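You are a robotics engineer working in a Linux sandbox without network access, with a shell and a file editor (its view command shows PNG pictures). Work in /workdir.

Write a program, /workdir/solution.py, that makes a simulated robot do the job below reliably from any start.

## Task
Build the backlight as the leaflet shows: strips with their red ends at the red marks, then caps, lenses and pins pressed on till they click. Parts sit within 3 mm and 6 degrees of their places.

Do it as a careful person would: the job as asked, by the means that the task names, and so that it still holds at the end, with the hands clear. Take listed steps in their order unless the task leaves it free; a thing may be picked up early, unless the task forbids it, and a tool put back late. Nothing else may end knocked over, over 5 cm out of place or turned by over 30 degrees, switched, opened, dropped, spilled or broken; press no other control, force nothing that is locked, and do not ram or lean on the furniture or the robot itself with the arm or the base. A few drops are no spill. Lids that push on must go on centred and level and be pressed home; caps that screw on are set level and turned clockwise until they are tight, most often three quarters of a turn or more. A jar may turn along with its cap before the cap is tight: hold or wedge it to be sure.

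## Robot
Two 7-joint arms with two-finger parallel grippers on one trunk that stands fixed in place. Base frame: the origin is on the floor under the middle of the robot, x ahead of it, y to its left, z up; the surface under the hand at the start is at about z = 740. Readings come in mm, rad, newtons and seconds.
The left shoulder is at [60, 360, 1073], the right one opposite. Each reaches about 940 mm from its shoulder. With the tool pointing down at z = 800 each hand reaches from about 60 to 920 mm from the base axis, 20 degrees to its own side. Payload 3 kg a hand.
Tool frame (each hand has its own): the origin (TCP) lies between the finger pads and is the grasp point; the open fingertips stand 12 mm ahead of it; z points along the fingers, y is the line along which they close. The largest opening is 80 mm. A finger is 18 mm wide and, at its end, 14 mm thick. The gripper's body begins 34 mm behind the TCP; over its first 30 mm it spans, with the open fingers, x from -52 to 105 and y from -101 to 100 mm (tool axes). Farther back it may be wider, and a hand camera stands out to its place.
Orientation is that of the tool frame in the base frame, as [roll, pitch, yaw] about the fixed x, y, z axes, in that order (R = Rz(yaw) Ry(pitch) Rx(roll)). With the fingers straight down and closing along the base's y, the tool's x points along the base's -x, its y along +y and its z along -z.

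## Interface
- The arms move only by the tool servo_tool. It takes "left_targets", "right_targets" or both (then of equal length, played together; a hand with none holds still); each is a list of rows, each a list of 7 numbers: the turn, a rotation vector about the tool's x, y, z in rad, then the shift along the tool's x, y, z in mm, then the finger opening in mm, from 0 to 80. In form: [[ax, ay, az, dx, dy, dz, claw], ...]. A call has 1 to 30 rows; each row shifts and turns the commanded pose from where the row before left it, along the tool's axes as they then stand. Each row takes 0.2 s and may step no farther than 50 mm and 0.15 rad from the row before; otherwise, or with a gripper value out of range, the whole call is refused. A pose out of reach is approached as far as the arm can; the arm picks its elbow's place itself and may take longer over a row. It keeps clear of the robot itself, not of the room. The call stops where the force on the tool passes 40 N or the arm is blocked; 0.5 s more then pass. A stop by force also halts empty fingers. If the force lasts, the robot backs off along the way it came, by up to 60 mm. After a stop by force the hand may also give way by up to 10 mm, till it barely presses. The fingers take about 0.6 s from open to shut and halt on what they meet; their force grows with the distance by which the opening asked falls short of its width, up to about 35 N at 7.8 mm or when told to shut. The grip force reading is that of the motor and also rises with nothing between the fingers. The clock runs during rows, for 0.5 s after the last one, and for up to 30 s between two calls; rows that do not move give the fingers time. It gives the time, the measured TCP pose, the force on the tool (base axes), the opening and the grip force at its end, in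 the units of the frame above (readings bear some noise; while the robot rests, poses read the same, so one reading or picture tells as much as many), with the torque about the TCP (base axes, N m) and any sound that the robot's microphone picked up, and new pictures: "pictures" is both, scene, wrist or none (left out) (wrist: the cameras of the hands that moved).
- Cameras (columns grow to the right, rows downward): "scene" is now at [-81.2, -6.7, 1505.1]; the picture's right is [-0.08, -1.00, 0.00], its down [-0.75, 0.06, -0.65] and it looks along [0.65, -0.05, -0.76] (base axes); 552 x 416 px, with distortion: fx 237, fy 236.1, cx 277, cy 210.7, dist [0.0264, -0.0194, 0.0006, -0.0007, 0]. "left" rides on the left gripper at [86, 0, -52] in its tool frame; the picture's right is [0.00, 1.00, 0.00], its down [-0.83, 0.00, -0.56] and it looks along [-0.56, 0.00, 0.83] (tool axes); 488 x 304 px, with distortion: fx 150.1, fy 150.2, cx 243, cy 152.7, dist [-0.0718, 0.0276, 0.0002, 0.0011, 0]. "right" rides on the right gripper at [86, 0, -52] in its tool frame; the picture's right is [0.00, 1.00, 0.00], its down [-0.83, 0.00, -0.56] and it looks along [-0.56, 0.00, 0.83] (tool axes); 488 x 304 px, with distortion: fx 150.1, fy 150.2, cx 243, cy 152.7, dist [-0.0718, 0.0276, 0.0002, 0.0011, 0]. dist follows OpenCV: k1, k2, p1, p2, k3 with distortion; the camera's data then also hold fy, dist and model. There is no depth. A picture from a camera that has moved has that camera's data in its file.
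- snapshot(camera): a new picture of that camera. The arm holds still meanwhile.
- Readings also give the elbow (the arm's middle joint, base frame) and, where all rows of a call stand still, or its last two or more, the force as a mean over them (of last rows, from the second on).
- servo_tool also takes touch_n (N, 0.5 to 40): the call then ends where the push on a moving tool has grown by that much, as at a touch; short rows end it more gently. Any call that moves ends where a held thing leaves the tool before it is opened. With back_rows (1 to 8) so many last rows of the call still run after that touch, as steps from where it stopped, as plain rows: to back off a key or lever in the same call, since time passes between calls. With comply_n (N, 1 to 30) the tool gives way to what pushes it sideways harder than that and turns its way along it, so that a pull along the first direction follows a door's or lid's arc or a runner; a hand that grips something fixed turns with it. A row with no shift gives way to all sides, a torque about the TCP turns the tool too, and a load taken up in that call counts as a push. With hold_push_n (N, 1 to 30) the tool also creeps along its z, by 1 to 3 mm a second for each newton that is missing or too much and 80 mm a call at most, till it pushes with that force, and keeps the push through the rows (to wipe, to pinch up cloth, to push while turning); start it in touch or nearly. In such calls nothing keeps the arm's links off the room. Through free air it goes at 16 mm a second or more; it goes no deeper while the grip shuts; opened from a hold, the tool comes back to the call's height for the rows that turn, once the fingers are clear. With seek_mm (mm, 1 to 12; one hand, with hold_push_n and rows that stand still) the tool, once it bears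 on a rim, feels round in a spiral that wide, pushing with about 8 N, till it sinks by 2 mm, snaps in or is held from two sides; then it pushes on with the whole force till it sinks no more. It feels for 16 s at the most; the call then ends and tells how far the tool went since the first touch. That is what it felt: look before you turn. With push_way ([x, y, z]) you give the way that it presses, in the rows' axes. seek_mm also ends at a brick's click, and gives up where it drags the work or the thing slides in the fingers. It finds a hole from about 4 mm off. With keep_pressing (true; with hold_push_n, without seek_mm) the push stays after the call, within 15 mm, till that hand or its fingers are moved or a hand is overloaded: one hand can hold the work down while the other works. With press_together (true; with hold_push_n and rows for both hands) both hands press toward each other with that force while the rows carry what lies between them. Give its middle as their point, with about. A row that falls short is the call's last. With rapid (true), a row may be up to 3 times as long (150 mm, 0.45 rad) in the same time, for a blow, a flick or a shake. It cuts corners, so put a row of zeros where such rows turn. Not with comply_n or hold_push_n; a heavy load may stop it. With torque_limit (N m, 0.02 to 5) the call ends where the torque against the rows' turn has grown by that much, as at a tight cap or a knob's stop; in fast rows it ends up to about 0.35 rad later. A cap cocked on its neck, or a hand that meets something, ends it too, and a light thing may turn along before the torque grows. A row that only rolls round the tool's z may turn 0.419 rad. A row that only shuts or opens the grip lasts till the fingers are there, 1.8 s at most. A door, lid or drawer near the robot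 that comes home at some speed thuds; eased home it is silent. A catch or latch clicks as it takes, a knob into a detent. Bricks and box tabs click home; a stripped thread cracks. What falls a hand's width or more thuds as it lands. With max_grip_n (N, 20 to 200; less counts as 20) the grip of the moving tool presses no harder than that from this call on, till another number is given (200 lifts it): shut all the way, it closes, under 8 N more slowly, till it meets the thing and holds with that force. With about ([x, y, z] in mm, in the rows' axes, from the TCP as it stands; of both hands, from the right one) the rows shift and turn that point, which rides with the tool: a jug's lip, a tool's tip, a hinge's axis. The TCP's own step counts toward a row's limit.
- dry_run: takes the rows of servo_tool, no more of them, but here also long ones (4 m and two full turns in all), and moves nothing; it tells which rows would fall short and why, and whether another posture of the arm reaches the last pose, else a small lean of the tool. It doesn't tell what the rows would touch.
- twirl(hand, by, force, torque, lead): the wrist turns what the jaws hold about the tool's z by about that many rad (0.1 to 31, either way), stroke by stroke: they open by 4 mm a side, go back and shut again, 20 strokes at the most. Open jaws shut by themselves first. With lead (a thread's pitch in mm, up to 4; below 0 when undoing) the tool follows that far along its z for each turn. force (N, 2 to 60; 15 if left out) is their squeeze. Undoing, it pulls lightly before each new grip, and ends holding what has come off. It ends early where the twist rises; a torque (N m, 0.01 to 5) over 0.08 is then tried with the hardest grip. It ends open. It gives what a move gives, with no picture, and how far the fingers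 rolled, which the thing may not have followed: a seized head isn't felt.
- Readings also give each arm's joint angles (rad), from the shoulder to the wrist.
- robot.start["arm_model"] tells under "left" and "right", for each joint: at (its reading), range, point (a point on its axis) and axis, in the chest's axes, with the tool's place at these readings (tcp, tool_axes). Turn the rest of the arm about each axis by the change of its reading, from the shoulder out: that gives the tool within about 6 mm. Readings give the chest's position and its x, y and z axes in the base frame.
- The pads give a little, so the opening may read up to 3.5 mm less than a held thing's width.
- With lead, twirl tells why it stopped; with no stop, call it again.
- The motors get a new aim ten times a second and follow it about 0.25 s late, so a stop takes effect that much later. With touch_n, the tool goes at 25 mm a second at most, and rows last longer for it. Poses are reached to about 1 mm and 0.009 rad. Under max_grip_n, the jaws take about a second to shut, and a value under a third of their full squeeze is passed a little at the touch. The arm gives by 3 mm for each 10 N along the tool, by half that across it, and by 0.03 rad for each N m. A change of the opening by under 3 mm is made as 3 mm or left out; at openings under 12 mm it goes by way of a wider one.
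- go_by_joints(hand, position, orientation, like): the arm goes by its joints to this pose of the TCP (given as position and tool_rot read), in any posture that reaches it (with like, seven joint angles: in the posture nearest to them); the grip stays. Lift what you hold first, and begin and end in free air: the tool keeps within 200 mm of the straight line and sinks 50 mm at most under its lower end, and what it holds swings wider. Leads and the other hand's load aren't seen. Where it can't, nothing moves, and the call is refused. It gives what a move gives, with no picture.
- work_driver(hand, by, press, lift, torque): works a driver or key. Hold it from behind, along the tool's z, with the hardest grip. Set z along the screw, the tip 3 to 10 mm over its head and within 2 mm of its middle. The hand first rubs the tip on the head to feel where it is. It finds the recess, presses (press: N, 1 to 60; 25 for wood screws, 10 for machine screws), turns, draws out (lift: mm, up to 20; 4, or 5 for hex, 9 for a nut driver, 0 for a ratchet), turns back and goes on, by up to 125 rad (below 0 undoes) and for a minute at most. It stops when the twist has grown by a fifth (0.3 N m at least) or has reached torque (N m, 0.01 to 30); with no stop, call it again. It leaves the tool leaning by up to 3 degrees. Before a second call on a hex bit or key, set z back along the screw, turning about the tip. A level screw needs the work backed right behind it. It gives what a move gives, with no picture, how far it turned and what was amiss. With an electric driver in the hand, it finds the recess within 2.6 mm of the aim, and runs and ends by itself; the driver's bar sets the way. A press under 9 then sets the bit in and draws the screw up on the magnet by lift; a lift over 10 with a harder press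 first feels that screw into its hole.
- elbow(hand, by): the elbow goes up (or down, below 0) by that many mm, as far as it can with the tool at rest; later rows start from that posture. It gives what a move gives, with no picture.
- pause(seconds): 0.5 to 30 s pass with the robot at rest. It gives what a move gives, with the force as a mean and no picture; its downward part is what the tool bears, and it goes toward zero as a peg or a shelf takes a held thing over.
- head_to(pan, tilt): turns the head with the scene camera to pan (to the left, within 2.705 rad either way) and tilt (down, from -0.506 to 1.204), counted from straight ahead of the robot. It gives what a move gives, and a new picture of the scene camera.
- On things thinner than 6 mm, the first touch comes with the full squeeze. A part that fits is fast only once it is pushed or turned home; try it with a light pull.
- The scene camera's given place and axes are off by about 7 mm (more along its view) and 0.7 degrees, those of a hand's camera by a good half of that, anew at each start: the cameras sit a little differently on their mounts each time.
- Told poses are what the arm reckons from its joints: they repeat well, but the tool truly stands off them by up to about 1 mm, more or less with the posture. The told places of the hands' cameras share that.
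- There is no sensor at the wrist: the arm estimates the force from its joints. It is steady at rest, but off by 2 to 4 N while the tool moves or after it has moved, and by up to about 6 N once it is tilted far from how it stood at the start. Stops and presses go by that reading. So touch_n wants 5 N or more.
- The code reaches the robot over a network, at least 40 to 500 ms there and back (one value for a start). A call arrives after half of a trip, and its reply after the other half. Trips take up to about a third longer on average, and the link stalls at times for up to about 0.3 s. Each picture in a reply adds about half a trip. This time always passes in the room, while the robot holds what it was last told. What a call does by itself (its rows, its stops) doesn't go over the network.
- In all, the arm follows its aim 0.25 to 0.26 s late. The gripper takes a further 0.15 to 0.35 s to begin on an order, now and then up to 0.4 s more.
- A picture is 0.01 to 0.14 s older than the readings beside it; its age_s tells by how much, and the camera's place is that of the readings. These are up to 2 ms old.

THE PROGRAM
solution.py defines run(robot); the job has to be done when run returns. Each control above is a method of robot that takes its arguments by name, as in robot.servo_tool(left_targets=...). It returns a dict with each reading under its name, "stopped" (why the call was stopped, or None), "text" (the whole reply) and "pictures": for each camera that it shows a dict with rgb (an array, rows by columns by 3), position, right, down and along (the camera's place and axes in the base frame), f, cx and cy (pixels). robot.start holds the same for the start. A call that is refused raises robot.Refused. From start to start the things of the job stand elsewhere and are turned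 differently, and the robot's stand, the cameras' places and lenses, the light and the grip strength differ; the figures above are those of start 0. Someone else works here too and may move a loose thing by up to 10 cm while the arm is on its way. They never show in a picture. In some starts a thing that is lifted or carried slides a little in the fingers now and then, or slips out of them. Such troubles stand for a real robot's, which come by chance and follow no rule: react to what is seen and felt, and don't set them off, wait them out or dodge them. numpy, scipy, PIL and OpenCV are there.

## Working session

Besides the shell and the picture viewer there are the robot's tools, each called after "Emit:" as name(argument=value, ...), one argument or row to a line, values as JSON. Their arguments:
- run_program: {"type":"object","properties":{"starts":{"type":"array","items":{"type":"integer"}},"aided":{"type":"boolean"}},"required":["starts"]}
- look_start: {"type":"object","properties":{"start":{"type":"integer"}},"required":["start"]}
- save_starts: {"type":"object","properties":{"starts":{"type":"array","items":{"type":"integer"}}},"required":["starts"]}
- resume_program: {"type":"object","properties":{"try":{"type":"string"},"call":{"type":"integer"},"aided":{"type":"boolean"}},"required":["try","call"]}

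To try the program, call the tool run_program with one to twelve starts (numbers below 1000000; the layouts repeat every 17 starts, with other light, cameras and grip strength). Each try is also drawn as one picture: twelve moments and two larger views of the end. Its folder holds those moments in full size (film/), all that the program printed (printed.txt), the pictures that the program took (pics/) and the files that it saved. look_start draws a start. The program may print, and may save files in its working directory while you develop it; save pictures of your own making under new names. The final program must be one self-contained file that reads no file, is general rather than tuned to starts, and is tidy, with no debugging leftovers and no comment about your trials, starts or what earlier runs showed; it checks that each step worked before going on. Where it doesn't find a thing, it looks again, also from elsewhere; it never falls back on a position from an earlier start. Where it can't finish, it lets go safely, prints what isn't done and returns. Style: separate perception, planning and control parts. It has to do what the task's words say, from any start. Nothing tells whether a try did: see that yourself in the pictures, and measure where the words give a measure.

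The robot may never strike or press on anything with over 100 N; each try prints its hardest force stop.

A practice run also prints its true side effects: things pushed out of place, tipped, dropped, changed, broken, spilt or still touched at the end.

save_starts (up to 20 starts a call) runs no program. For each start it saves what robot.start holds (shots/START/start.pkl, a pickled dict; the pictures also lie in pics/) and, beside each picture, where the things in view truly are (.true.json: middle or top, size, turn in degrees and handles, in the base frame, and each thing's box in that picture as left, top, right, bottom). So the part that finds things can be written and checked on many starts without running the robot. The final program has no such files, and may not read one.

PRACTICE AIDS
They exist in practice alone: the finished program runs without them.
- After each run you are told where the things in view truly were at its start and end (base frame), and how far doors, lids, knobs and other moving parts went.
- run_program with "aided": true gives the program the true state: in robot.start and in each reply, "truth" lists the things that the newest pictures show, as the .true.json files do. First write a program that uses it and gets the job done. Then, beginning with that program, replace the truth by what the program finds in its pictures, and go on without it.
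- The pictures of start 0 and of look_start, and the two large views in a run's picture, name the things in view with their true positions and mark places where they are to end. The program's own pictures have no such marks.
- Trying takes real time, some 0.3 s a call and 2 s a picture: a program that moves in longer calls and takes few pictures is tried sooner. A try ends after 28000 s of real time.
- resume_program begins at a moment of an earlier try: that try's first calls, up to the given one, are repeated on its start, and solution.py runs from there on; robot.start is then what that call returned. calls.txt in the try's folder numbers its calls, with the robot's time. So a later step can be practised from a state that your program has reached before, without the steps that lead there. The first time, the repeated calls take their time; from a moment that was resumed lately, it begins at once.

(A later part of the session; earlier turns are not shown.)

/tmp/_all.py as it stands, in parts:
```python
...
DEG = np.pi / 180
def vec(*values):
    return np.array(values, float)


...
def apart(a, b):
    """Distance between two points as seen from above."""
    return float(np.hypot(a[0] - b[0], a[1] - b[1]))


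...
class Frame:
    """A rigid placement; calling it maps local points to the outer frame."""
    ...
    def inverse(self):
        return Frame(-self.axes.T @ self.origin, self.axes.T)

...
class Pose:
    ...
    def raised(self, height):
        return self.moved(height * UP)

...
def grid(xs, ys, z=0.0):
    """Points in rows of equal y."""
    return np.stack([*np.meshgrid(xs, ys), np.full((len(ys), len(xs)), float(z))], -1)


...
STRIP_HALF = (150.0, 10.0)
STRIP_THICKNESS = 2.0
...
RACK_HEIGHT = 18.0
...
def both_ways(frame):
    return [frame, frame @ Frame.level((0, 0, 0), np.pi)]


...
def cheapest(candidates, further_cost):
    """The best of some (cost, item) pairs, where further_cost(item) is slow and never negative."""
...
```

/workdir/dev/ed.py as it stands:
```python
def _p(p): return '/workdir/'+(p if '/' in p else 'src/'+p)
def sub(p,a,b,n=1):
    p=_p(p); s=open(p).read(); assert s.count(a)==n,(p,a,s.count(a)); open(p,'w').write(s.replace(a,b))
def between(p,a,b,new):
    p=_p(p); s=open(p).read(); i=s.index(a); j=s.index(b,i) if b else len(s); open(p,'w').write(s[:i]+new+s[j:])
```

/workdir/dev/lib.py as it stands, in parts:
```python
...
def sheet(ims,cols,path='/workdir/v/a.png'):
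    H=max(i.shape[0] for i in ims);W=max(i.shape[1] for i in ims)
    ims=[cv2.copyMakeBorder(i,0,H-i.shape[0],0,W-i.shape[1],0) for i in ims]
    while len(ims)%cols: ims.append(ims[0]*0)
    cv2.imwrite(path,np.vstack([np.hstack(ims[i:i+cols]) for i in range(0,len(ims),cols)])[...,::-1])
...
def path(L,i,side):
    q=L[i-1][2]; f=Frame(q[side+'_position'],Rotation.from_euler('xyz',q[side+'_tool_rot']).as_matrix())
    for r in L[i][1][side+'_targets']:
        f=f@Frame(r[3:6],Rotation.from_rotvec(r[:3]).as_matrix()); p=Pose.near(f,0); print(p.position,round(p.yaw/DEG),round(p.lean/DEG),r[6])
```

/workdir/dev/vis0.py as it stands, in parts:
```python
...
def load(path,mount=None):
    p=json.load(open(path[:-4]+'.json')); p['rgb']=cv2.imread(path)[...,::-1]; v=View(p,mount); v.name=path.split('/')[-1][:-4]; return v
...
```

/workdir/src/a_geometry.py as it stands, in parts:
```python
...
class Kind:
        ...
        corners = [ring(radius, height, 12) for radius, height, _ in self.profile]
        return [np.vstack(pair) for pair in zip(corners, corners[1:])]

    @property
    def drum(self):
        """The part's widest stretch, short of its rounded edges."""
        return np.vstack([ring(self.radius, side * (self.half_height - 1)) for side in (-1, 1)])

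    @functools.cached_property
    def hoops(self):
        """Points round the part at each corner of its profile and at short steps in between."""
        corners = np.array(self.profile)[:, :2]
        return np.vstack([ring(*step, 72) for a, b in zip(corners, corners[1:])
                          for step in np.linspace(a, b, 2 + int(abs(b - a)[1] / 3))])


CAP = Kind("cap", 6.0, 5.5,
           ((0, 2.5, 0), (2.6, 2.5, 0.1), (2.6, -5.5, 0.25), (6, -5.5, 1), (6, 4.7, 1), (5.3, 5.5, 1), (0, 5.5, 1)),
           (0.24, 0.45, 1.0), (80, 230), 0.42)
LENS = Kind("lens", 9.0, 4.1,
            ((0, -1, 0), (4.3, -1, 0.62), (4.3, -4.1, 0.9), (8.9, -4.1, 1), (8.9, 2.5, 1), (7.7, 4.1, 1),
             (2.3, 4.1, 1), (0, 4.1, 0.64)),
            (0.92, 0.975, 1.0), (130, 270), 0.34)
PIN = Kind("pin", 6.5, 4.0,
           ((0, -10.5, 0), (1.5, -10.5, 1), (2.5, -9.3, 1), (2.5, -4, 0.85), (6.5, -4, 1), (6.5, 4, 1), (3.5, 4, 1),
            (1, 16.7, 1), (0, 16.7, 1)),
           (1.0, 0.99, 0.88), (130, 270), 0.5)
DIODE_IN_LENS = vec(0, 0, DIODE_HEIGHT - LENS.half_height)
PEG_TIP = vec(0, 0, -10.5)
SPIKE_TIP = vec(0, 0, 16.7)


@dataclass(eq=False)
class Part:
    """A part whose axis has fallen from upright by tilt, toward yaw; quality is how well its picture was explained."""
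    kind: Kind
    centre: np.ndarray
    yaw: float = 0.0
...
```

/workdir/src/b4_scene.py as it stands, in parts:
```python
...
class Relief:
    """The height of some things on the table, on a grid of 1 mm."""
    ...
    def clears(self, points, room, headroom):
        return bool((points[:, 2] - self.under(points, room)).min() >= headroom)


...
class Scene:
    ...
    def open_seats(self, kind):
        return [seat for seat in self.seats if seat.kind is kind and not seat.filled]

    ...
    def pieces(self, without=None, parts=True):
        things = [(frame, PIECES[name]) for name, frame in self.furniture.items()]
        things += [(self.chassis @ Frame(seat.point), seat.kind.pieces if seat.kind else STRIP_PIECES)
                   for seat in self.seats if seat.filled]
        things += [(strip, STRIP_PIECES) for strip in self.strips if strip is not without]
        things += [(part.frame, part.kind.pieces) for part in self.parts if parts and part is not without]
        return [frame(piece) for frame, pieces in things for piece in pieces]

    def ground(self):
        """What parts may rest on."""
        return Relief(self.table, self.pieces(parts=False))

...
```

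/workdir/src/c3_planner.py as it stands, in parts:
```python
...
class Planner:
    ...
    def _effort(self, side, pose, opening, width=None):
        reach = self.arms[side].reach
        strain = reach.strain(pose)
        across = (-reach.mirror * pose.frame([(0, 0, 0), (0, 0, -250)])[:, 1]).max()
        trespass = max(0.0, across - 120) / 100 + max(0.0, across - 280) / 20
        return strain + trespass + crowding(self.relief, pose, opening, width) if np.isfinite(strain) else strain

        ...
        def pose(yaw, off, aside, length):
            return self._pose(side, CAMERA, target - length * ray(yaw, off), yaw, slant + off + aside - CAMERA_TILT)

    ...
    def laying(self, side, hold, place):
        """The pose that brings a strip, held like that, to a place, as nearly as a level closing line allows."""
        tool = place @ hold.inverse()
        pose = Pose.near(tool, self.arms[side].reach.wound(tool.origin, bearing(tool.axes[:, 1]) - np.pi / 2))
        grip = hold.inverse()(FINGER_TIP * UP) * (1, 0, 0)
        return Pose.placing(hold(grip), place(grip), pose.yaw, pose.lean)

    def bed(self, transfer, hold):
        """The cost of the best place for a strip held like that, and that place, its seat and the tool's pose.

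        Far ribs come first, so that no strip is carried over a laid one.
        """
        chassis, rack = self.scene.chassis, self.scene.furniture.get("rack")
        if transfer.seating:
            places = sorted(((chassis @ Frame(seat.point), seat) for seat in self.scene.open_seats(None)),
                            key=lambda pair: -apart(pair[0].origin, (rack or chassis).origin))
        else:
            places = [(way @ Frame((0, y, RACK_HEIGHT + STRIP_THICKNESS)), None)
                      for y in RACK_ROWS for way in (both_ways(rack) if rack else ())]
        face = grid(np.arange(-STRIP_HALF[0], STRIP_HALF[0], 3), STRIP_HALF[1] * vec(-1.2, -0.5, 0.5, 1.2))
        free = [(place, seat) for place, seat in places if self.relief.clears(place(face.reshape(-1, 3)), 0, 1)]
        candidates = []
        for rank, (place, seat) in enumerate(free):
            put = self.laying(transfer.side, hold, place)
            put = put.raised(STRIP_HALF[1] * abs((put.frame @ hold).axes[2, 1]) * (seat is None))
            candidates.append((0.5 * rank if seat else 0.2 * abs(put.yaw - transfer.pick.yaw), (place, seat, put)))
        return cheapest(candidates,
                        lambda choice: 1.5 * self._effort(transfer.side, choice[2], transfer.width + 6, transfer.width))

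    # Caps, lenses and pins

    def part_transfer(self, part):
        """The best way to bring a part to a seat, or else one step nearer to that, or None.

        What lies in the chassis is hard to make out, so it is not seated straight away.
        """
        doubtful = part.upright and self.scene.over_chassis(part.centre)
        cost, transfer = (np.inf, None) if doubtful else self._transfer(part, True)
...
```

```bash
cd /workdir/dev; cat > d5.py <<'E'
from drops import *
C=pickle.load(open('/tmp/dropcases.pkl','rb'))
ims=[]
for c in C:
    if len(sys.argv)>1 and not any(c['label'].startswith(a) for a in sys.argv[1:]): continue
    job=c['job']; sc=job.scene; rack=sc.furniture['rack']
    out=[]
    for p in sc.parts:
        q=rack.inverse()(p.centre)
        if abs(q[0])<170 and abs(q[1])<80: out.append(f'{p.kind.name}{q.round()} t{p.tilt/DEG:.0f} q{p.quality:.2f}')
    print(c['label'][:10],len(sc.parts),*out)
E
python3 d5.py | head -70; sed -n 1,222p ../src/b3_parts.py
```

```text
300 DROP 1 17
300 DROP 2 17
300 DROP 3 18 pin[-86.  52.  25.] t90 q0.56
300 DROP 4 17
300 DROP 5 19 pin[ 80. -49.  25.] t90 q0.75
300 DROP 6 20 pin[-86.  50.  24.] t90 q0.55 pin[-96. -44.  25.] t105 q0.52 pin[ 79. -45.  24.] t90 q0.71
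301 DROP 1 17
301 DROP 2 17
302 DROP 1 18 pin[-88.  51.  24.] t90 q0.59
302 DROP 2 18 pin[-86.  45.  24.] t90 q0.59
302 DROP 3 18 pin[-87.  51.  24.] t90 q0.64
302 DROP 4 17
302 DROP 5 18 pin[-87. -61.  26.] t65 q0.68
302 DROP 6 18 pin[-87.  22.  25.] t90 q0.55
303 DROP 1 18 pin[-88.  52.  26.] t125 q0.56
303 DROP 2 18 pin[-86. -64.  26.] t65 q0.70
303 DROP 3 19 pin[-88.  52.  24.] t90 q0.54 pin[-98. -58.  13.] t55 q0.59
303 DROP 4 19 pin[-100.  -52.   24.] t90 q0.68
304 DROP 1 18 pin[ 89. -51.  24.] t90 q0.55
304 DROP 2 18 pin[ 86. -46.  24.] t90 q0.60
304 DROP 3 19 pin[ 87. -26.  25.] t90 q0.52 pin[ 88. -54.  25.] t90 q0.59
304 DROP 4 18 pin[ 90. -51.  26.] t130 q0.52
304 DROP 5 18 pin[89. 64. 25.] t70 q0.66
305 DROP 1 18 pin[-88.  52.  25.] t90 q0.62
305 DROP 2 19 pin[-85.  39.  25.] t90 q0.62 pin[-96.  48.  25.] t90 q0.54
305 DROP 3 20 pin[-86.  30.  24.] t90 q0.58 pin[-89.  72.  24.] t90 q0.72
305 DROP 4 20 pin[-87. -63.  26.] t60 q0.72 pin[-86. -41.  26.] t115 q0.58 pin[-98.  50.  25.] t90 q0.59
306 DROP 1 20 pin[-88.  33.  25.] t90 q0.60 pin[-88.  53.  25.] t90 q0.52
306 DROP 2 17
306 DROP 3 19 pin[-87.  50.  25.] t90 q0.59 pin[-97. -50.  25.] t90 q0.68
306 DROP 4 19 pin[-87. -64.  26.] t65 q0.73 pin[-90.  62.  12.] t90 q0.64
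307 DROP 1 18 pin[-89.  49.  24.] t90 q0.52
307 DROP 2 19 pin[-85.  39.  25.] t90 q0.53
307 DROP 3 20 pin[-87.  -3.  25.] t90 q0.57 pin[-87.  30.  25.] t90 q0.56 pin[-87.  50.  25.] t90 q0.56
307 DROP 4 18 pin[-89.  18.  26.] t120 q0.54
307 DROP 5 20 pin[-87. -33.  25.] t90 q0.53 pin[-88. -51.  26.] t130 q0.58 lens[-87.  69.  27.] t90 q0.54
307 DROP 6 19 pin[-88. -64.  26.] t60 q0.67 pin[-87. -34.  25.] t90 q0.53
308 DROP 1 17
308 DROP 2 18 lens[-86.  42.  14.] t90 q0.58
308 DROP 3 19 pin[-87.   1.  24.] t90 q0.56 pin[-87.  54.  24.] t90 q0.57
308 DROP 4 18 pin[-89.  48.  26.] t125 q0.54
308 DROP 5 21 pin[-87.  23.  26.] t115 q0.52 pin[ 84. -39.  26.] t115 q0.65
308 DROP 6 19 pin[-87.   7.  25.] t90 q0.55 pin[-87.  42.  25.] t90 q0.53
309 DROP 1 17
309 DROP 2 20
309 DROP 3 18
309 DROP 4 17
309 DROP 5 21 pin[-89. -55.  25.] t90 q0.60 pin[80. 48. 25.] t90 q0.78
309 DROP 6 21 pin[ 83. -42.  25.] t110 q0.65
310 DROP 1 17
310 DROP 2 18 pin[-64. -21.  43.] t0 q0.52
310 DROP 3 17
310 DROP 4 18 pin[102.  52.  25.] t90 q0.78
311 DROP 1 17
311 DROP 2 18 pin[-90.  46.  26.] t125 q0.56
311 DROP 3 18 pin[-90.  54.  24.] t90 q0.53
311 DROP 4 18 pin[-91.  49.  26.] t130 q0.55
311 DROP 5 20 pin[-92. -57.  10.] t0 q0.56
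311 DROP 6 17


# =============================================================================
# Perception: the small parts
# =============================================================================

@functools.lru_cache
def surface(kind):
    """Dense points on a part, with their normals and albedos."""
    points, normals, albedos = [], [], []
    for (r0, z0, _), (r1, z1, albedo) in zip(kind.profile, kind.profile[1:]):
        length = np.hypot(r1 - r0, z1 - z0)
        for share in np.arange(0.15, length, 0.3) / length:
            radius = r0 + share * (r1 - r0)
            spokes = ring(1, 0, int(radius * 21) + 4)
            points.append(radius * spokes + (z0 + share * (z1 - z0)) * UP)
            normals.append((spokes * (z1 - z0) - (r1 - r0) * UP) / length)
            albedos.append(np.full(len(spokes), albedo))
    return np.vstack(points), np.vstack(normals), np.concatenate(albedos)


@dataclass
class Sighting:
    """A part as matched in the view from eye; gain is how much of the picture it explains."""
    part: Part
    eye: np.ndarray
    gain: float

    @property
    def ray(self):
        return unit(self.part.centre - self.eye)


def running_median(image, known, half=30, stride=3):
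    """The median of the known pixels within half of each one along its row."""
    padded = np.pad(np.where(known[..., None], image, np.nan), ((0, 0), (half, half), (0, 0)), constant_values=np.nan)
    windows = np.sort(sliding_window_view(padded, 2 * half + 1, axis=1)[:, ::stride])
    middle = np.isfinite(windows).sum(-1, keepdims=True) // 2
    medians = np.nan_to_num(np.take_along_axis(windows, middle, -1)[..., 0])
    return cv2.resize(medians, image.shape[1::-1])


class Backdrop:
    """How the chassis and its surroundings would look in a view with nothing small in them.

    The view is drawn as a plan.  All that is large runs along the chassis, or
    across it at the ends, so a running median that way leaves only that.
    """

    HALF = (200, 132)

    def __init__(self, view, chassis, details):
        self.eye, self.chassis = chassis.inverse()(view.camera.origin), chassis
        plan = grid(*(np.arange(-half, half + 1) for half in self.HALF), SOCKET_HEIGHT)
        self.points = chassis(plan)
        self.plain = np.ones(plan.shape[:2], np.float32)
        for piece in details:
            cv2.fillConvexPoly(self.plain, cv2.convexHull(self.cells(chassis(piece)).round().astype(np.int32)), 0)
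        self.plain = cv2.erode(self.plain, cv2.getStructuringElement(cv2.MORPH_ELLIPSE, (5, 5)))
        known = view.sees(self.points) & (self.plain > 0)
        colours = view.colours_at(view.project(self.points))
        ends = self.at_the_ends(plan)
        across = running_median(colours.swapaxes(0, 1), (known & ends).T).swapaxes(0, 1)
        self.colours = np.where(ends[..., None], across, running_median(colours, known & ~ends))
        self.difference = (colours - self.colours) * known[..., None]

    def at_the_ends(self, plan):
        """Which lines of sight pass the strips and meet the chassis, or the table, nearer to an end than to a side."""
        ends, met = np.zeros((2, *plan.shape[:2]), bool)
        for height in np.linspace(WALL_HEIGHT, 0, 15):
            points = self.eye + (plan - self.eye) * (height - self.eye[2]) / (SOCKET_HEIGHT - self.eye[2])
            x, y = (abs(points[..., k]) - CHASSIS_HALF[k] for k in (0, 1))
            ends = np.where(met, ends, x > y)
            met |= (np.maximum(x, y) < 0) & ((np.maximum(x, y) > -WALL_THICKNESS) | (height < FLOOR_HEIGHT))
        return ends & (abs(plan[..., 0]) > STRIP_HALF[0])

    def cells(self, points):
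        """Where the lines of sight to some points cross the plan."""
        rays = self.chassis.inverse()(points) - self.eye
        crossings = self.eye + rays * (SOCKET_HEIGHT - self.eye[2]) / np.minimum(rays[..., 2:], -1)
        return (crossings[..., :2] + self.HALF).astype(np.float32)

    def holds(self, point):
        return bool((abs(self.chassis.inverse()(point)[:2]) < CHASSIS_HALF).all())

    def behind(self, points, elsewhere):
        """The backdrop's colours behind some points, or else those given, and whether it is plain there."""
        cells = self.cells(points)
        colours = cv2.remap(self.colours, cells, None, cv2.INTER_LINEAR, np.float32(elsewhere), cv2.BORDER_TRANSPARENT)
        return colours, cv2.remap(self.plain, cells, None, cv2.INTER_NEAREST, borderValue=1)

    def spots(self):
        """The points at which something of a part's size differs most from the backdrop."""
        smooth = cv2.GaussianBlur(self.difference, (0, 0), 1.2)
        oddness = np.hypot(smooth @ BRIGHT, 3 * (smooth @ BLUE)) / (self.colours @ BRIGHT + 40)
        oddness = cv2.GaussianBlur(oddness.clip(0, 0.3), (0, 0), 5)
        return self.points[(oddness == cv2.dilate(oddness, np.ones((13, 13)))) & (oddness > 0.075)]


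class Patch:
    """A small square of a view, redrawn as if the camera faced it, in which parts are matched."""

    GRAIN = 0.5
    STAMP = 42
    SHADOW_WIDTH, SHADOW_DEPTH = 3.2, 0.8
    FAINTEST = 38000

    def __init__(self, view, part, scope, backdrop=None):
        centre, self.eye = part.centre, view.camera.origin
        ahead = unit(centre - self.eye)
        right = unit(np.cross(view.camera.axes[:, 1], ahead))
        self.frame = Frame(centre, np.stack([right, np.cross(ahead, right), ahead], -1))
        self.distance = np.linalg.norm(centre - self.eye)
        self.blur = 0.8 * self.distance / view.focal[0] / self.GRAIN
        self.scope = round(scope / self.GRAIN)
        steps = np.arange(-self.scope - 2 * self.STAMP, self.scope + 2 * self.STAMP + 1) * self.GRAIN
        points = self.frame(grid(steps, steps))
        rgb = view.colours_at(view.project(points))
        inner = np.s_[self.STAMP:-self.STAMP, self.STAMP:-self.STAMP]
        background = cv2.medianBlur(rgb.clip(0, 255).astype(np.uint8), 2 * self.STAMP + 1)[inner]
        background, plain = backdrop.behind(points[inner], background) if backdrop else (background, 1)
        on_white = bool(backdrop) and backdrop.holds(centre)
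        self.bounced_light = 0.15 * on_white
        # A cap, and all that lies on white, is told by its hue, so what a shadow could do counts for less.
        shadow = unit(np.median(background, axis=(0, 1)))
        discount = 0.8 if on_white else 0.7 if part.kind is CAP else 0.0
        self.metric = np.float32(np.eye(3) - discount * np.outer(shadow, shadow))
        self.background = background @ self.metric
        self.difference = rgb[inner] @ self.metric - self.background
        self.seen = np.float32(view.sees(points[inner]) * plain)

    def paint(self, offsets, shades, blur):
        """Draws points, given from the middle of the patch, the later over the earlier."""
        local = offsets @ self.frame.axes
        cells = np.round(local[:, :2] / (1 + local[:, 2:] / self.distance) / self.GRAIN).astype(int) + self.STAMP
        layer = np.zeros((2 * self.STAMP + 1,) * 2, np.float32)
        layer[tuple(cells.clip(0, 2 * self.STAMP).T[::-1])] = shades
        return cv2.GaussianBlur(layer, (0, 0), blur)

    def draw(self, part):
        """How a part in the middle of the patch, with its shadow, would cover it, and how light it would be."""
        points, normals, albedos = surface(part.kind)
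        turn = part.frame.axes
        facing = np.flatnonzero(normals @ (turn.T @ self.frame.axis) < 0.2)
        facing = facing[np.argsort(-points[facing] @ (turn.T @ self.frame.axis))]
        lights = vec(0.1, part.kind.side_light, 1) + self.bounced_light * vec(1, 1, 0)
        # The wall of a hollow is shaded even where it faces up.
        hollow = (normals * points)[facing, :2].sum(1) < 0
        skyward = np.minimum(normals[facing] @ turn[2], ~hollow)
        shades = albedos[facing] * np.interp(skyward, (-1, 0, 1), lights)
        cover, light = (self.paint(points[facing] @ turn.T, layer, self.blur) for layer in (1, shades))
        footprint = points[normals @ turn[2] > 0.3] @ turn.T * (1, 1, 0) - part.clearance * UP
        shadow = self.paint(footprint, self.SHADOW_DEPTH, self.SHADOW_WIDTH / self.GRAIN)
        return cover + shadow * (1 - cover), light

    def match(self, part):
        """Slides a part's picture over the patch to where it explains most of what differs from the background."""
        def slide(image, stamp):
            return cv2.matchTemplate(image * self.seen, stamp, cv2.TM_CCORR)

        cover, light = self.draw(part)
        colour = np.float32(part.kind.colour) @ self.metric
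        agreement = slide(self.difference @ colour, light) + slide(self.background @ colour, light * cover)
        energy = slide(np.float32(colour @ colour), light ** 2) + 1e-3
        hiding = (2 * slide((self.difference * self.background).sum(-1), cover)
                  + slide((self.background ** 2).sum(-1), cover ** 2))
        brightness = (agreement / energy).clip(*part.kind.brightness)
        gains = 2 * brightness * agreement - brightness ** 2 * energy - hiding
        row, column = (index + 1 for index in np.unravel_index(gains[1:-1, 1:-1].argmax(), gains[1:-1, 1:-1].shape))
        shift = [index - self.scope + np.clip((a - c) / min(2 * (a - 2 * b + c), -1e-6), -1, 1)
                 for index, (a, b, c) in ((column, gains[row, column - 1:column + 2]),
                                          (row, gains[row - 1:row + 2, column]))]
        around = cv2.dilate((light > 0.1).astype(np.float32), np.ones((7, 7), np.uint8))
        window = np.s_[row:row + len(cover), column:column + len(cover)]
        total = ((self.difference[window] ** 2).sum(-1) * self.seen[window] * around).sum()
        shown = (self.seen[window] * light).sum() / light.sum()
        gain = gains[row, column] * self.GRAIN ** 2
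        quality = gains[row, column] / (total + 1) if shown > 0.6 and gain > self.FAINTEST else 0.0
        return Sighting(replace(part, centre=self.frame(vec(*shift, 0) * self.GRAIN), quality=quality), self.eye, gain)


def attitudes(kind):
    """The ways in which a part may rest on a level surface."""
    standing = [(0.0, 0.0)] if kind is PIN else [(0.0, 0.0), (0.0, np.pi)]
    return standing + [(yaw, np.pi / 2) for yaw in np.arange(0, 360, 20) * DEG]


def best_sightings(patches, guess):
    """Finds the kind and attitude that best explain all the patches; returns a sighting for each."""
    def merit(sightings):
        tilt = sightings[0].part.tilt
        likelihood = 1.0 if tilt in (0, np.pi) else 0.99 if tilt == np.pi / 2 else 0.94
        return likelihood * sum(sighting.gain for sighting in sightings)

    def best_of(parts):
        return max(([patch.match(part) for patch in patches] for part in parts), key=merit)

    def refined(best, *steps):
        for name, step in steps:
            part = best[0].part
            best = best_of(replace(part, **{name: getattr(part, name) + k * step * DEG}) for k in (0, -1, 1, -2, 2))
        return best

    kinds = [CAP] if guess.kind is CAP else [LENS, PIN]
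    best = best_of(Part(kind, guess.centre, *attitude) for kind in kinds for attitude in attitudes(kind))
    if best[0].part.tilt == np.pi / 2:
        best = refined(best, ("yaw", 6), ("tilt", 15), ("yaw", 3))
        best = refined(best, *[("tilt", 5)] * (best[0].part.tilt != np.pi / 2), ("yaw", 1.5))
    return best


def strip_in_hand(view, hold):
    """Where a strip lies in the tool's frame, even if it has slid or swung between the pads, or None."""
    spread, best = (3, 1, 1.5, 0.02, 0.03, 0.01), (0.7, None)
    for shift, swing in itertools.product((0, -7, 7), vec(0, -4, 4, -9, 9, -15, 15) * DEG):
        guess = Frame((shift, 0, 0), rotation(0, swing, 0)) @ hold
        fit = fit_outline([view.of_load], strip_outline, nudged(view.tool @ guess), spread, (5, 3, 2, 2))
        if fit.support > best[0] and fit.count > 25:
            best = (fit.support, guess @ Frame.nudge(fit.values))
        if best[0] > 0.82:
            break
    return best[1]
```

```bash
cd /workdir; python3 - <<'E'
import sys; sys.path.insert(0,'/workdir/dev')
from ed import *
between('c3_planner.py','    def bed(self, transfer, hold):','    # Caps, lenses and pins','''    @functools.cached_property
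    def _beds(self):
        """The free places for a strip: the bare ribs, each with its seat, and the rows of the rack.

        Far ribs come first, so that no strip is carried over a laid one.
        """
        chassis, rack = self.scene.chassis, self.scene.furniture.get("rack")
        beds = sorted(((chassis @ Frame(seat.point), seat) for seat in self.scene.open_seats(None)),
                      key=lambda pair: -apart(pair[0].origin, (rack or chassis).origin))
        beds += [(way @ Frame((0, y, RACK_HEIGHT + STRIP_THICKNESS)), None)
                 for y in RACK_ROWS for way in (both_ways(rack) if rack else ())]
        face = grid(np.arange(-STRIP_HALF[0], STRIP_HALF[0], 3), STRIP_HALF[1] * vec(-1.2, -0.5, 0.5, 1.2))
        ground = self.scene.ground(self.without)
        return [(place, seat) for place, seat in beds if ground.clears(place(face.reshape(-1, 3)), 0, 1)]

    def bed(self, transfer, hold):
        """The cost of the best place for a strip held like that, and that place, its seat and the tool's pose."""
        candidates = []
        for rank, (place, seat) in enumerate(self._beds):
            put = self.laying(transfer.side, hold, place)
            if seat and transfer.seating:
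                candidates.append((0.5 * rank, (place, seat, put)))
            elif not (seat or transfer.seating):
                put = put.raised(STRIP_HALF[1] * abs((put.frame @ hold).axes[2, 1]))
                candidates.append((0.2 * abs(put.yaw - transfer.pick.yaw), (place, seat, put)))
        return cheapest(candidates,
                        lambda choice: 1.5 * self._effort(transfer.side, choice[2], transfer.width + 6, transfer.width))

''')
sub('b4_scene.py','''    def ground(self):
        """What parts may rest on."""
        return Relief(self.table, self.pieces(parts=False))''','''    def ground(self, without=None):
        """What things may rest on."""
        return Relief(self.table, self.pieces(without, parts=False))''')
E
cd dev; python3 d2.py; grep -l "lost its load" /workdir/runs/*/printed.txt | wc -l
```

```text
300 DROP 5 (-7,80) yaw 22 tilt 10 z 4..36 [ 8.2 -3.7] right seat [64.  1.  6.] across lean 14 w20 o34 spare 0 0.2
300 DROP 6 (-4,65) yaw 11 tilt 10 z 6..28 [ 9.  -1.9] right seat [-18.    1.3   7.3] across lean 22 w20 o34 spare 1.5 0.3
301 DROP 1 (54,-19) yaw 7 tilt 13 z 4..34 [11.6 -3.3] right REST [45.   1.3  5.3] across lean 3 w20 o34 spare 0 0.1
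301 DROP 2 (54,-19) yaw 7 tilt 13 z 4..34 [10.6 -3.4] right REST [-142.     4.1   15.4] along lean -9 w12 o26 spare 0 0.5
302 DROP 1 (36,-40) yaw 17 tilt 9 z 7..32 [ 8.  -2.6] left seat [0.  1.2 7.5] across lean 3 w20 o34 spare 1.5 0.2
302 DROP 2 (27,-48) yaw 13 tilt 11 z 6..32 [ 9.6 -2.6] right REST [0.  1.4 7.2] across lean -3 w20 o34 spare 1.5 0.1
302 DROP 6 (80,75) yaw 15 tilt 3 z 10..31 [ 3.6 -2.1] left seat [-64.    0.5   6.9] across lean 12 w20 o34 spare 0 0.2
303 DROP 2 (1,-45) yaw 0 tilt 25 z 4..21 NO TRANSFER [-23.4  -0.1] 0.1
303 DROP 3 (-1,-36) yaw -3 tilt 180 z 4..13 not found
304 DROP 3 (75,14) yaw 21 tilt 9 z 4..34 [ 9.  -3.4] left seat [18.   1.3  7.3] across lean 3 w20 o34 spare 1.5 0.2
304 DROP 4 (-3,-15) yaw -0 tilt 23 z 4..21 [22.5  0. ] right REST [-142.     5.7   12.6] across lean 0 w19 o33 spare 4 0.2
304 DROP 5 (143,71) yaw 39 tilt 19 z 13..38 [-17.8  -1.9] right REST [-18.   -1.6   4.1] across lean 2 w20 o34 spare 0 0.2
305 DROP 3 (8,-15) yaw 1 tilt 24 z 4..21 [25.2 -0.3] right REST [-142.   -0.   13.] along lean 25 w12 o26 spare 0 0.1
305 DROP 4 (-4,83) yaw -2 tilt 0 z 4..13 NO TRANSFER [-2.1 -0.4] 0.8
306 DROP 2 (16,-73) yaw -8 tilt 56 z 4..37 [-63.1   2.1] right REST [-142.    -2.1   14.4] along lean -53 w12 o26 spare 0 0.1
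307 DROP 3 (40,-77) yaw -3 tilt 2 z 11..29 [-1.1 -1.7] left REST [-142.    -0.2   12.9] across lean -2 w14 o28 spare 0 0.9
307 DROP 4 (39,-80) yaw -3 tilt 2 z 11..29 [-0.9 -1.7] left REST [-142.    -0.1   12.9] across lean 2 w14 o21.0 spare 0 1.0
307 DROP 5 (40,-129) yaw 1 tilt 0 z 0..9 [-0.8  0. ] left REST [-142.    0.   13.] along lean 1 w12 o26 spare 0 0.6
308 DROP 5 (-172,-16) yaw -48 tilt 7 z 6..41 [ 4.9 -4.7] right seat [-100.     0.7    6.6] across lean 5 w20 o34 spare 0 0.2
309 DROP 1 (194,43) yaw 79 tilt 1 z 18..28 [2.2 0.3] left seat [-100.     0.3    7.1] across lean -0 w20 o34 spare 0 0.2
310 DROP 1 (-4,-46) yaw -0 tilt 23 z 4..21 NO TRANSFER [-23.   -0.1] 0.2
310 DROP 3 (-6,36) yaw -0 tilt 175 z -3..18 not found
51
```

```bash
cd /workdir; sed -n 214,297p src/b2_chassis.py; cat dev/endview.py; sed -n 60,140p dev/lib.py
```

```text
def strip_outline(_eye=None):
    x, y = STRIP_HALF
    return Outline.join(
        [Outline.line((-side * 130, -side * y, 0), (side * 130, -side * y, 0), ANY, 8) for side in (1, -1)]
        + [Outline.circle((x, 0, 0), HOLE_RADIUS, DARK, 8) for x in STRIP_HOLES]
        + [Outline.circle((x, 0, DIODE_HEIGHT), DIODE_RADIUS, YELLOW, 12) for x in DIODES]
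        + [Outline.rectangle(PLUG_SPAN, (-PLUG_HALF_WIDTH, PLUG_HALF_WIDTH), PLUG_HEIGHT, RED, 4)])


def fit_strip(views, frame, spread):
    """Refines a strip's frame; returns the fit's support and the frame, or 0 and None if no strip is there."""
    fit = fit_outline(views, strip_outline, nudged(frame), spread, (5, 3, 2, 2))
    return (fit.support, frame @ Frame.nudge(fit.values)) if fit.support > 0.56 and fit.count > 25 else (0.0, None)


def find_diode(view, point, scope=6.0):
    """The middle of the bare diode near a point, or None if it is covered."""
    steps = np.arange(-scope, scope + 0.1, 0.25)
    points = point + grid(steps, steps)
    colours = view.colours_at(view.project(points))
    yellow = colours @ YELLOW
    if (yellow / (colours @ BRIGHT + 20)).max() < 0.2:
        return None
    weights = (yellow - (np.median(yellow) + yellow.max()) / 2).clip(0)
    return np.tensordot(weights, points, 2) / weights.sum()


def triangulate(sights, height, doubt):
    """The point nearest to some lines of sight, each from an eye to a point, given that it lies about that high."""
    normal, moment = np.outer(UP, UP) / doubt ** 2, UP * height / doubt ** 2
    for eye, point in sights:
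        across = (np.eye(3) - np.outer(unit(point - eye), unit(point - eye))) * 250 ** 2 / np.sum((point - eye) ** 2)
        normal, moment = normal + across, moment + across @ eye
    return np.linalg.solve(normal, moment)


def trace_strip(views, guess, rolls):
    """Like fit_strip, for a strip that may lie aslant: its diodes give its line, about which the rolls are tried."""
    diodes = {}
    for x in DIODES:
        point = guess((x, 0, DIODE_HEIGHT))
        sights = [(view.camera.origin, find_diode(view, point, 10)) for view in views if view.sees(point[None])[0]]
        sights = [(eye, spot) for eye, spot in sights if spot is not None]
        if sights:
            diodes[x] = triangulate(sights, point[2], 10.0)
    if len(diodes) < 2:
        return 0.0, None
    along, middle = np.polyfit(list(diodes), list(diodes.values()), 1)
    line = Frame.level(middle, bearing(along)) @ Frame(axes=rotation(0, -np.arcsin(unit(along)[2]), 0))
    guesses = [line @ Frame(axes=rotation(roll, 0, 0)) @ Frame(-DIODE_HEIGHT * UP) for roll in rolls]
    return max((fit_strip(views, guess, (3, 3, 3, 0.12, 0.03, 0.02)) for guess in guesses), key=lambda pair: pair[0])


def find_strips(views, table):
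    """Finds strips by a red plug with three yellow diodes in line."""
    yaws = np.arange(0, 360, 0.5) * DEG
    diodes = np.array([(x, 0, DIODE_HEIGHT) for x in DIODES])
    probes = diodes[:, None] + np.outer((0, -9, 9), (1, 0, 0)) - PLUG
    fan = np.stack([probes @ rotation(0, 0, yaw).T for yaw in yaws])
    plugs = [(view, ray) for view in views for ray, pixels in view.blobs(is_red, view.rays) if pixels > 5]
    found = []
    for view, ray in sorted(plugs, key=lambda plug: plug[1][2]):
        guesses = np.array([view.at_height(ray, table + height + PLUG_HEIGHT) for height in range(2, 30, 3)])
        if any(apart(guess, strip(PLUG)) < 8 for guess in guesses for _, strip in found):
            continue
        points = (guesses[:, None, None, None] + fan).reshape(-1, 3, 3)
        yellow = np.array([other.colours_at(other.project(points)) @ YELLOW for other in views])
        seen = np.array([other.sees(points[:, 0]) for other in views])
        contrast = (seen * (yellow[..., 0] - yellow[..., 1:].max(-1))).max(0).clip(0, 50)
        scores = contrast.reshape(len(guesses), len(yaws), len(DIODES)).sum(-1)
        index, turn = np.unravel_index(scores.argmax(), scores.shape)
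        guess = Frame.level(guesses[index], yaws[turn]) @ Frame(-PLUG)
        # The two arms don't quite agree, so only one of them is asked.
        nearest = sorted((other for other in views if other.optics is view.optics),
                         key=lambda other: (other is not view, apart(other.camera.origin, guess.origin)))
        support, strip = trace_strip(nearest[:3], guess, [0.0]) if scores.max() > 45 else (0.0, None)
        if strip:
            found.append((support + scores.max() / 150, strip))
    # A red mark in line with two diodes looks much like a strip, so each diode goes to the best claim on it.
    strips = []
    for _, strip in sorted(found, key=lambda pair: -pair[0]):
        if all(sum(apart(a, b) < 12 for a in strip(diodes) for b in other(diodes)) < 2 for other in strips):
            strips.append(strip)
    return strips
"""endview.py run start:x,y,yaw ... : plan of the chassis, each spot from the latest picture that shows it past the gripper"""
import sys; sys.path.insert(0,'/workdir/dev')
from lib import *
import os
CAM=Frame(CAMERA,np.array([[0,1,0],[-.829,0,-.559],[-.559,0,.829]]).T)
def view(png):
    p=json.load(open(png[:-3]+'json')); p['rgb']=cv2.imread(png)[...,::-1]
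    v=View(p,Optics(),Frame(),80); v.tool=v.told@CAM.inverse()
    v.gripper_boxes=[b for o in (0,25,50) for b in finger_boxes(o)]+[PALM_BOX]; return v
ims=[]
for a in sys.argv[2:]:
    s,c=a.split(':'); x,y,yaw=map(float,c.split(','))
    ch=Frame.level((x,y,740),yaw*DEG); k=1.2
    P=sorted([f for f in glob.glob(f'/workdir/runs/{sys.argv[1]}_start{s}/pics/*.png') if 'scene' not in f],key=lambda f:-int(os.path.basename(f).split('_')[0]))
    pts=ch(grid(np.arange(-176,176,1/k),-np.arange(-104,104,1/k),17)); im=np.zeros((*pts.shape[:2],3),np.uint8); todo=np.ones(pts.shape[:2],bool); used=[]
    for f in P[:45]:
        v=view(f); ok=todo&v.sees(pts)&(unit(v.camera.origin-pts)[...,2]>.55)
        if ok.sum()<600 or v.camera.origin[2]<880: continue
        im[ok]=cv2.remap(v.rgb,*np.moveaxis(v.project(pts).astype(np.float32),-1,0),cv2.INTER_CUBIC).clip(0,255)[ok]; todo&=~ok; used.append(os.path.basename(f).split('_')[0])
    cv2.putText(im,f'{s}: '+' '.join(used),(4,12),0,.45,(255,255,0),1)
    ims.append(im)
sheet(ims,3)
        x=x+d
    sd=np.sqrt(np.diag(np.linalg.inv(H)))
    print(' '.join(f'{n}={a:.2f}±{b:.2f}' for n,a,b in zip(names,x,sd)),'n',len(M),'med',np.median(abs(M-J@d)).round(2))
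    return dict(zip(names,x))

def recal(run):
    """optics, scene after the calibration of a run of the whole job"""
    import os
    c=f'/tmp/cal_{run}.pkl'
    L=loadlog(run)
    if os.path.exists(c): return (L,*pickle.load(open(c,'rb')))
    import re
    D=open(f'/workdir/runs/{run}/detail.txt').read()
    m=re.findall(r'\[(\d+)\|[\d.]+\] SURVEY table ([\d.]+)',D); n,table=int(m[1][0]),float(m[1][1])
    O={h:Optics() for h in ('left','right')}; V=views(L[:n+1],O); V={k:v for k,v in V.items() if k[0]>0}
    by={h:[v for (i,s),v in V.items() if s==h] for h in O}
    for h in O: balance_colours(by[h][:4],740)
    sc=Scene(); sc.furniture=find_furniture(by['left'][:4]+by['right'][:4],740); sc.table=table
    for h in O: calibrate(by[h],Frame.level((*sc.chassis.origin[:2],table),sc.chassis.yaw))
    sc.survey(by['left']+by['right'])
    pickle.dump((O,sc),open(c,'wb')); return L,O,sc

def state(run,n):
    """the job as it stood at the last ADVANCE up to call n"""
    import io
    S=pickle.load(open(f'/workdir/runs/{run}/states.pkl','rb')); k=max(x for x in S if x<=n)
    class U(pickle.Unpickler):
        def persistent_load(s,i): return None if i=='robot' else {'cap':CAP,'lens':LENS,'pin':PIN}[i]
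    return U(io.BytesIO(S[k])).load()
def rawlog(run): return pickle.load(open(f'/workdir/runs/{run}/log.pkl','rb'))
def viewat(L,i,job):
    q=dict(L[i][2]); last=next(x[2] for x in L[i::-1] if 'clock' in x[2])
    h=next(h for h in ('left','right') if h in q['pictures']); p=dict(q['pictures'][h]); p['rgb']=cv2.imdecode(np.frombuffer(p['rgb'],np.uint8),1) if isinstance(p['rgb'],bytes) else p['rgb']
    return mkview({**last,'pictures':{h:p}},h,job.arms[h].optics)
def crop(view,point,r,k,marks=()):
    im=cv2.resize((view.rgb*view.optics.gain).clip(0,255).astype(np.uint8),None,fx=k,fy=k,interpolation=cv2.INTER_CUBIC)
    for P in marks:
        for p in view.project(np.reshape(P,(-1,3))): cv2.circle(im,tuple(((p+.5)*k*16).astype(int).tolist()),14,(255,0,255),-1,cv2.LINE_AA,4)
    return cv2.getRectSubPix(im,(int(2*r*k),int(2*r*k)),tuple(((view.project(point)+.5)*k).tolist()))

def path(L,i,side):
    q=L[i-1][2]; f=Frame(q[side+'_position'],Rotation.from_euler('xyz',q[side+'_tool_rot']).as_matrix())
    for r in L[i][1][side+'_targets']:
        f=f@Frame(r[3:6],Rotation.from_rotvec(r[:3]).as_matrix()); p=Pose.near(f,0); print(p.position,round(p.yaw/DEG),round(p.lean/DEG),r[6])
```

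```bash
cd /workdir/dev; cat > d6.py <<'E'
from drops import *
C=pickle.load(open('/tmp/dropcases.pkl','rb'))
ims=[]
for c in C:
    if not any(c['label'].startswith(a) for a in sys.argv[1:]): continue
    t=max(c['truth'],key=lambda t:t['tilt']); print(c['label'],t)
    p=vec(*t['centre'])
    for v in c['close'][:3]: ims.append(cv2.resize((v.rgb*v.optics.gain).clip(0,255).astype(np.uint8),None,fx=1.3,fy=1.3,interpolation=cv2.INTER_CUBIC))
sheet(ims,3)
E
python3 d6.py "303 DROP 3" "310 DROP 3"; grep -n "lost its load" /workdir/runs/0{2,3}*/printed.txt | awk -F: '{print $1}' | sort | uniq -c | wc -l; cat /workdir/runs/035_start171/printed.txt | head -30; ls /workdir/runs/035_start171/pics | head -60 | tr '\n' ' '
```

```text
303 DROP 3 (-1,-36) yaw -3 tilt 180 z 4..13 {'name': 'diode strip', 'centre': [688.0, 33.0, 748.0], 'size': [300.0, 20.0, 9.0], 'yaw': -173.0, 'tilt': 180, 'foot_top_z': [744.0, 753.0]}
310 DROP 3 (-6,36) yaw -0 tilt 175 z -3..18 {'name': 'diode strip', 'centre': [678.0, -51.0, 747.0], 'size': [300.0, 20.0, 9.0], 'yaw': -96.0, 'tilt': 175, 'foot_top_z': [737.0, 758.0]}
31
Trying again: the right hand lost its load.
Trying again: the strip has shifted in the hand.
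Trying again: a strip is not where it was.
Trying again: the fingers did not find what was seen.
Trying again: no strip that can be taken is in sight.
Trying again: no strip that can be taken is in sight.
Trying again: no strip that can be taken is in sight.
Trying again: a strip is not where it was.
Trying again: a strip is not where it was.
Trying again: the strip did not go over its studs.
Trying again: the strip did not go over its studs.
Trying again: no strip that can be taken is in sight.
Trying again: no strip that can be taken is in sight.
Trying again: no strip that can be taken is in sight.
Trying again: no strip that can be taken is in sight.
Trying again: no strip that can be taken is in sight.
Not done: strip at (0, -60), cap at (-118, -60), cap at (135, -60), cap at (-118, 0), cap at (135, 0), cap at (-118, 60), cap at (135, 60), lens at (-80, -60), lens at (0, -60), lens at (80, -60), lens at (-80, 0), lens at (0, 0), lens at (80, 0), lens at (-80, 60), lens at (0, 60), lens at (80, 60), pin at (-40, 30), pin at (40, -30)
000_left.json 000_left.png 000_right.json 000_right.png 000_scene.json 000_scene.png 002_left.json 002_left.png 004_left.json 004_left.png 005_left.json 005_left.png 007_left.json 007_left.png 010_right.json 010_right.png 011_right.json 011_right.png 013_right.json 013_right.png 014_right.json 014_right.png 021_right.json 021_right.png 022_right.json 022_right.png 024_right.json 024_right.png 025_right.json 025_right.png 026_right.json 026_right.png 029_left.json 029_left.png 031_left.json 031_left.png 032_left.json 032_left.png 033_left.json 033_left.png 035_left.json 035_left.png 038_right.json 038_right.png 042_right.json 042_right.png 047_left.json 047_left.png 049_left.json 049_left.png 050_left.json 050_left.png 052_left.json 052_left.png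 053_left.json 053_left.png 055_right.json 055_right.png 057_right.json 057_right.png 
```

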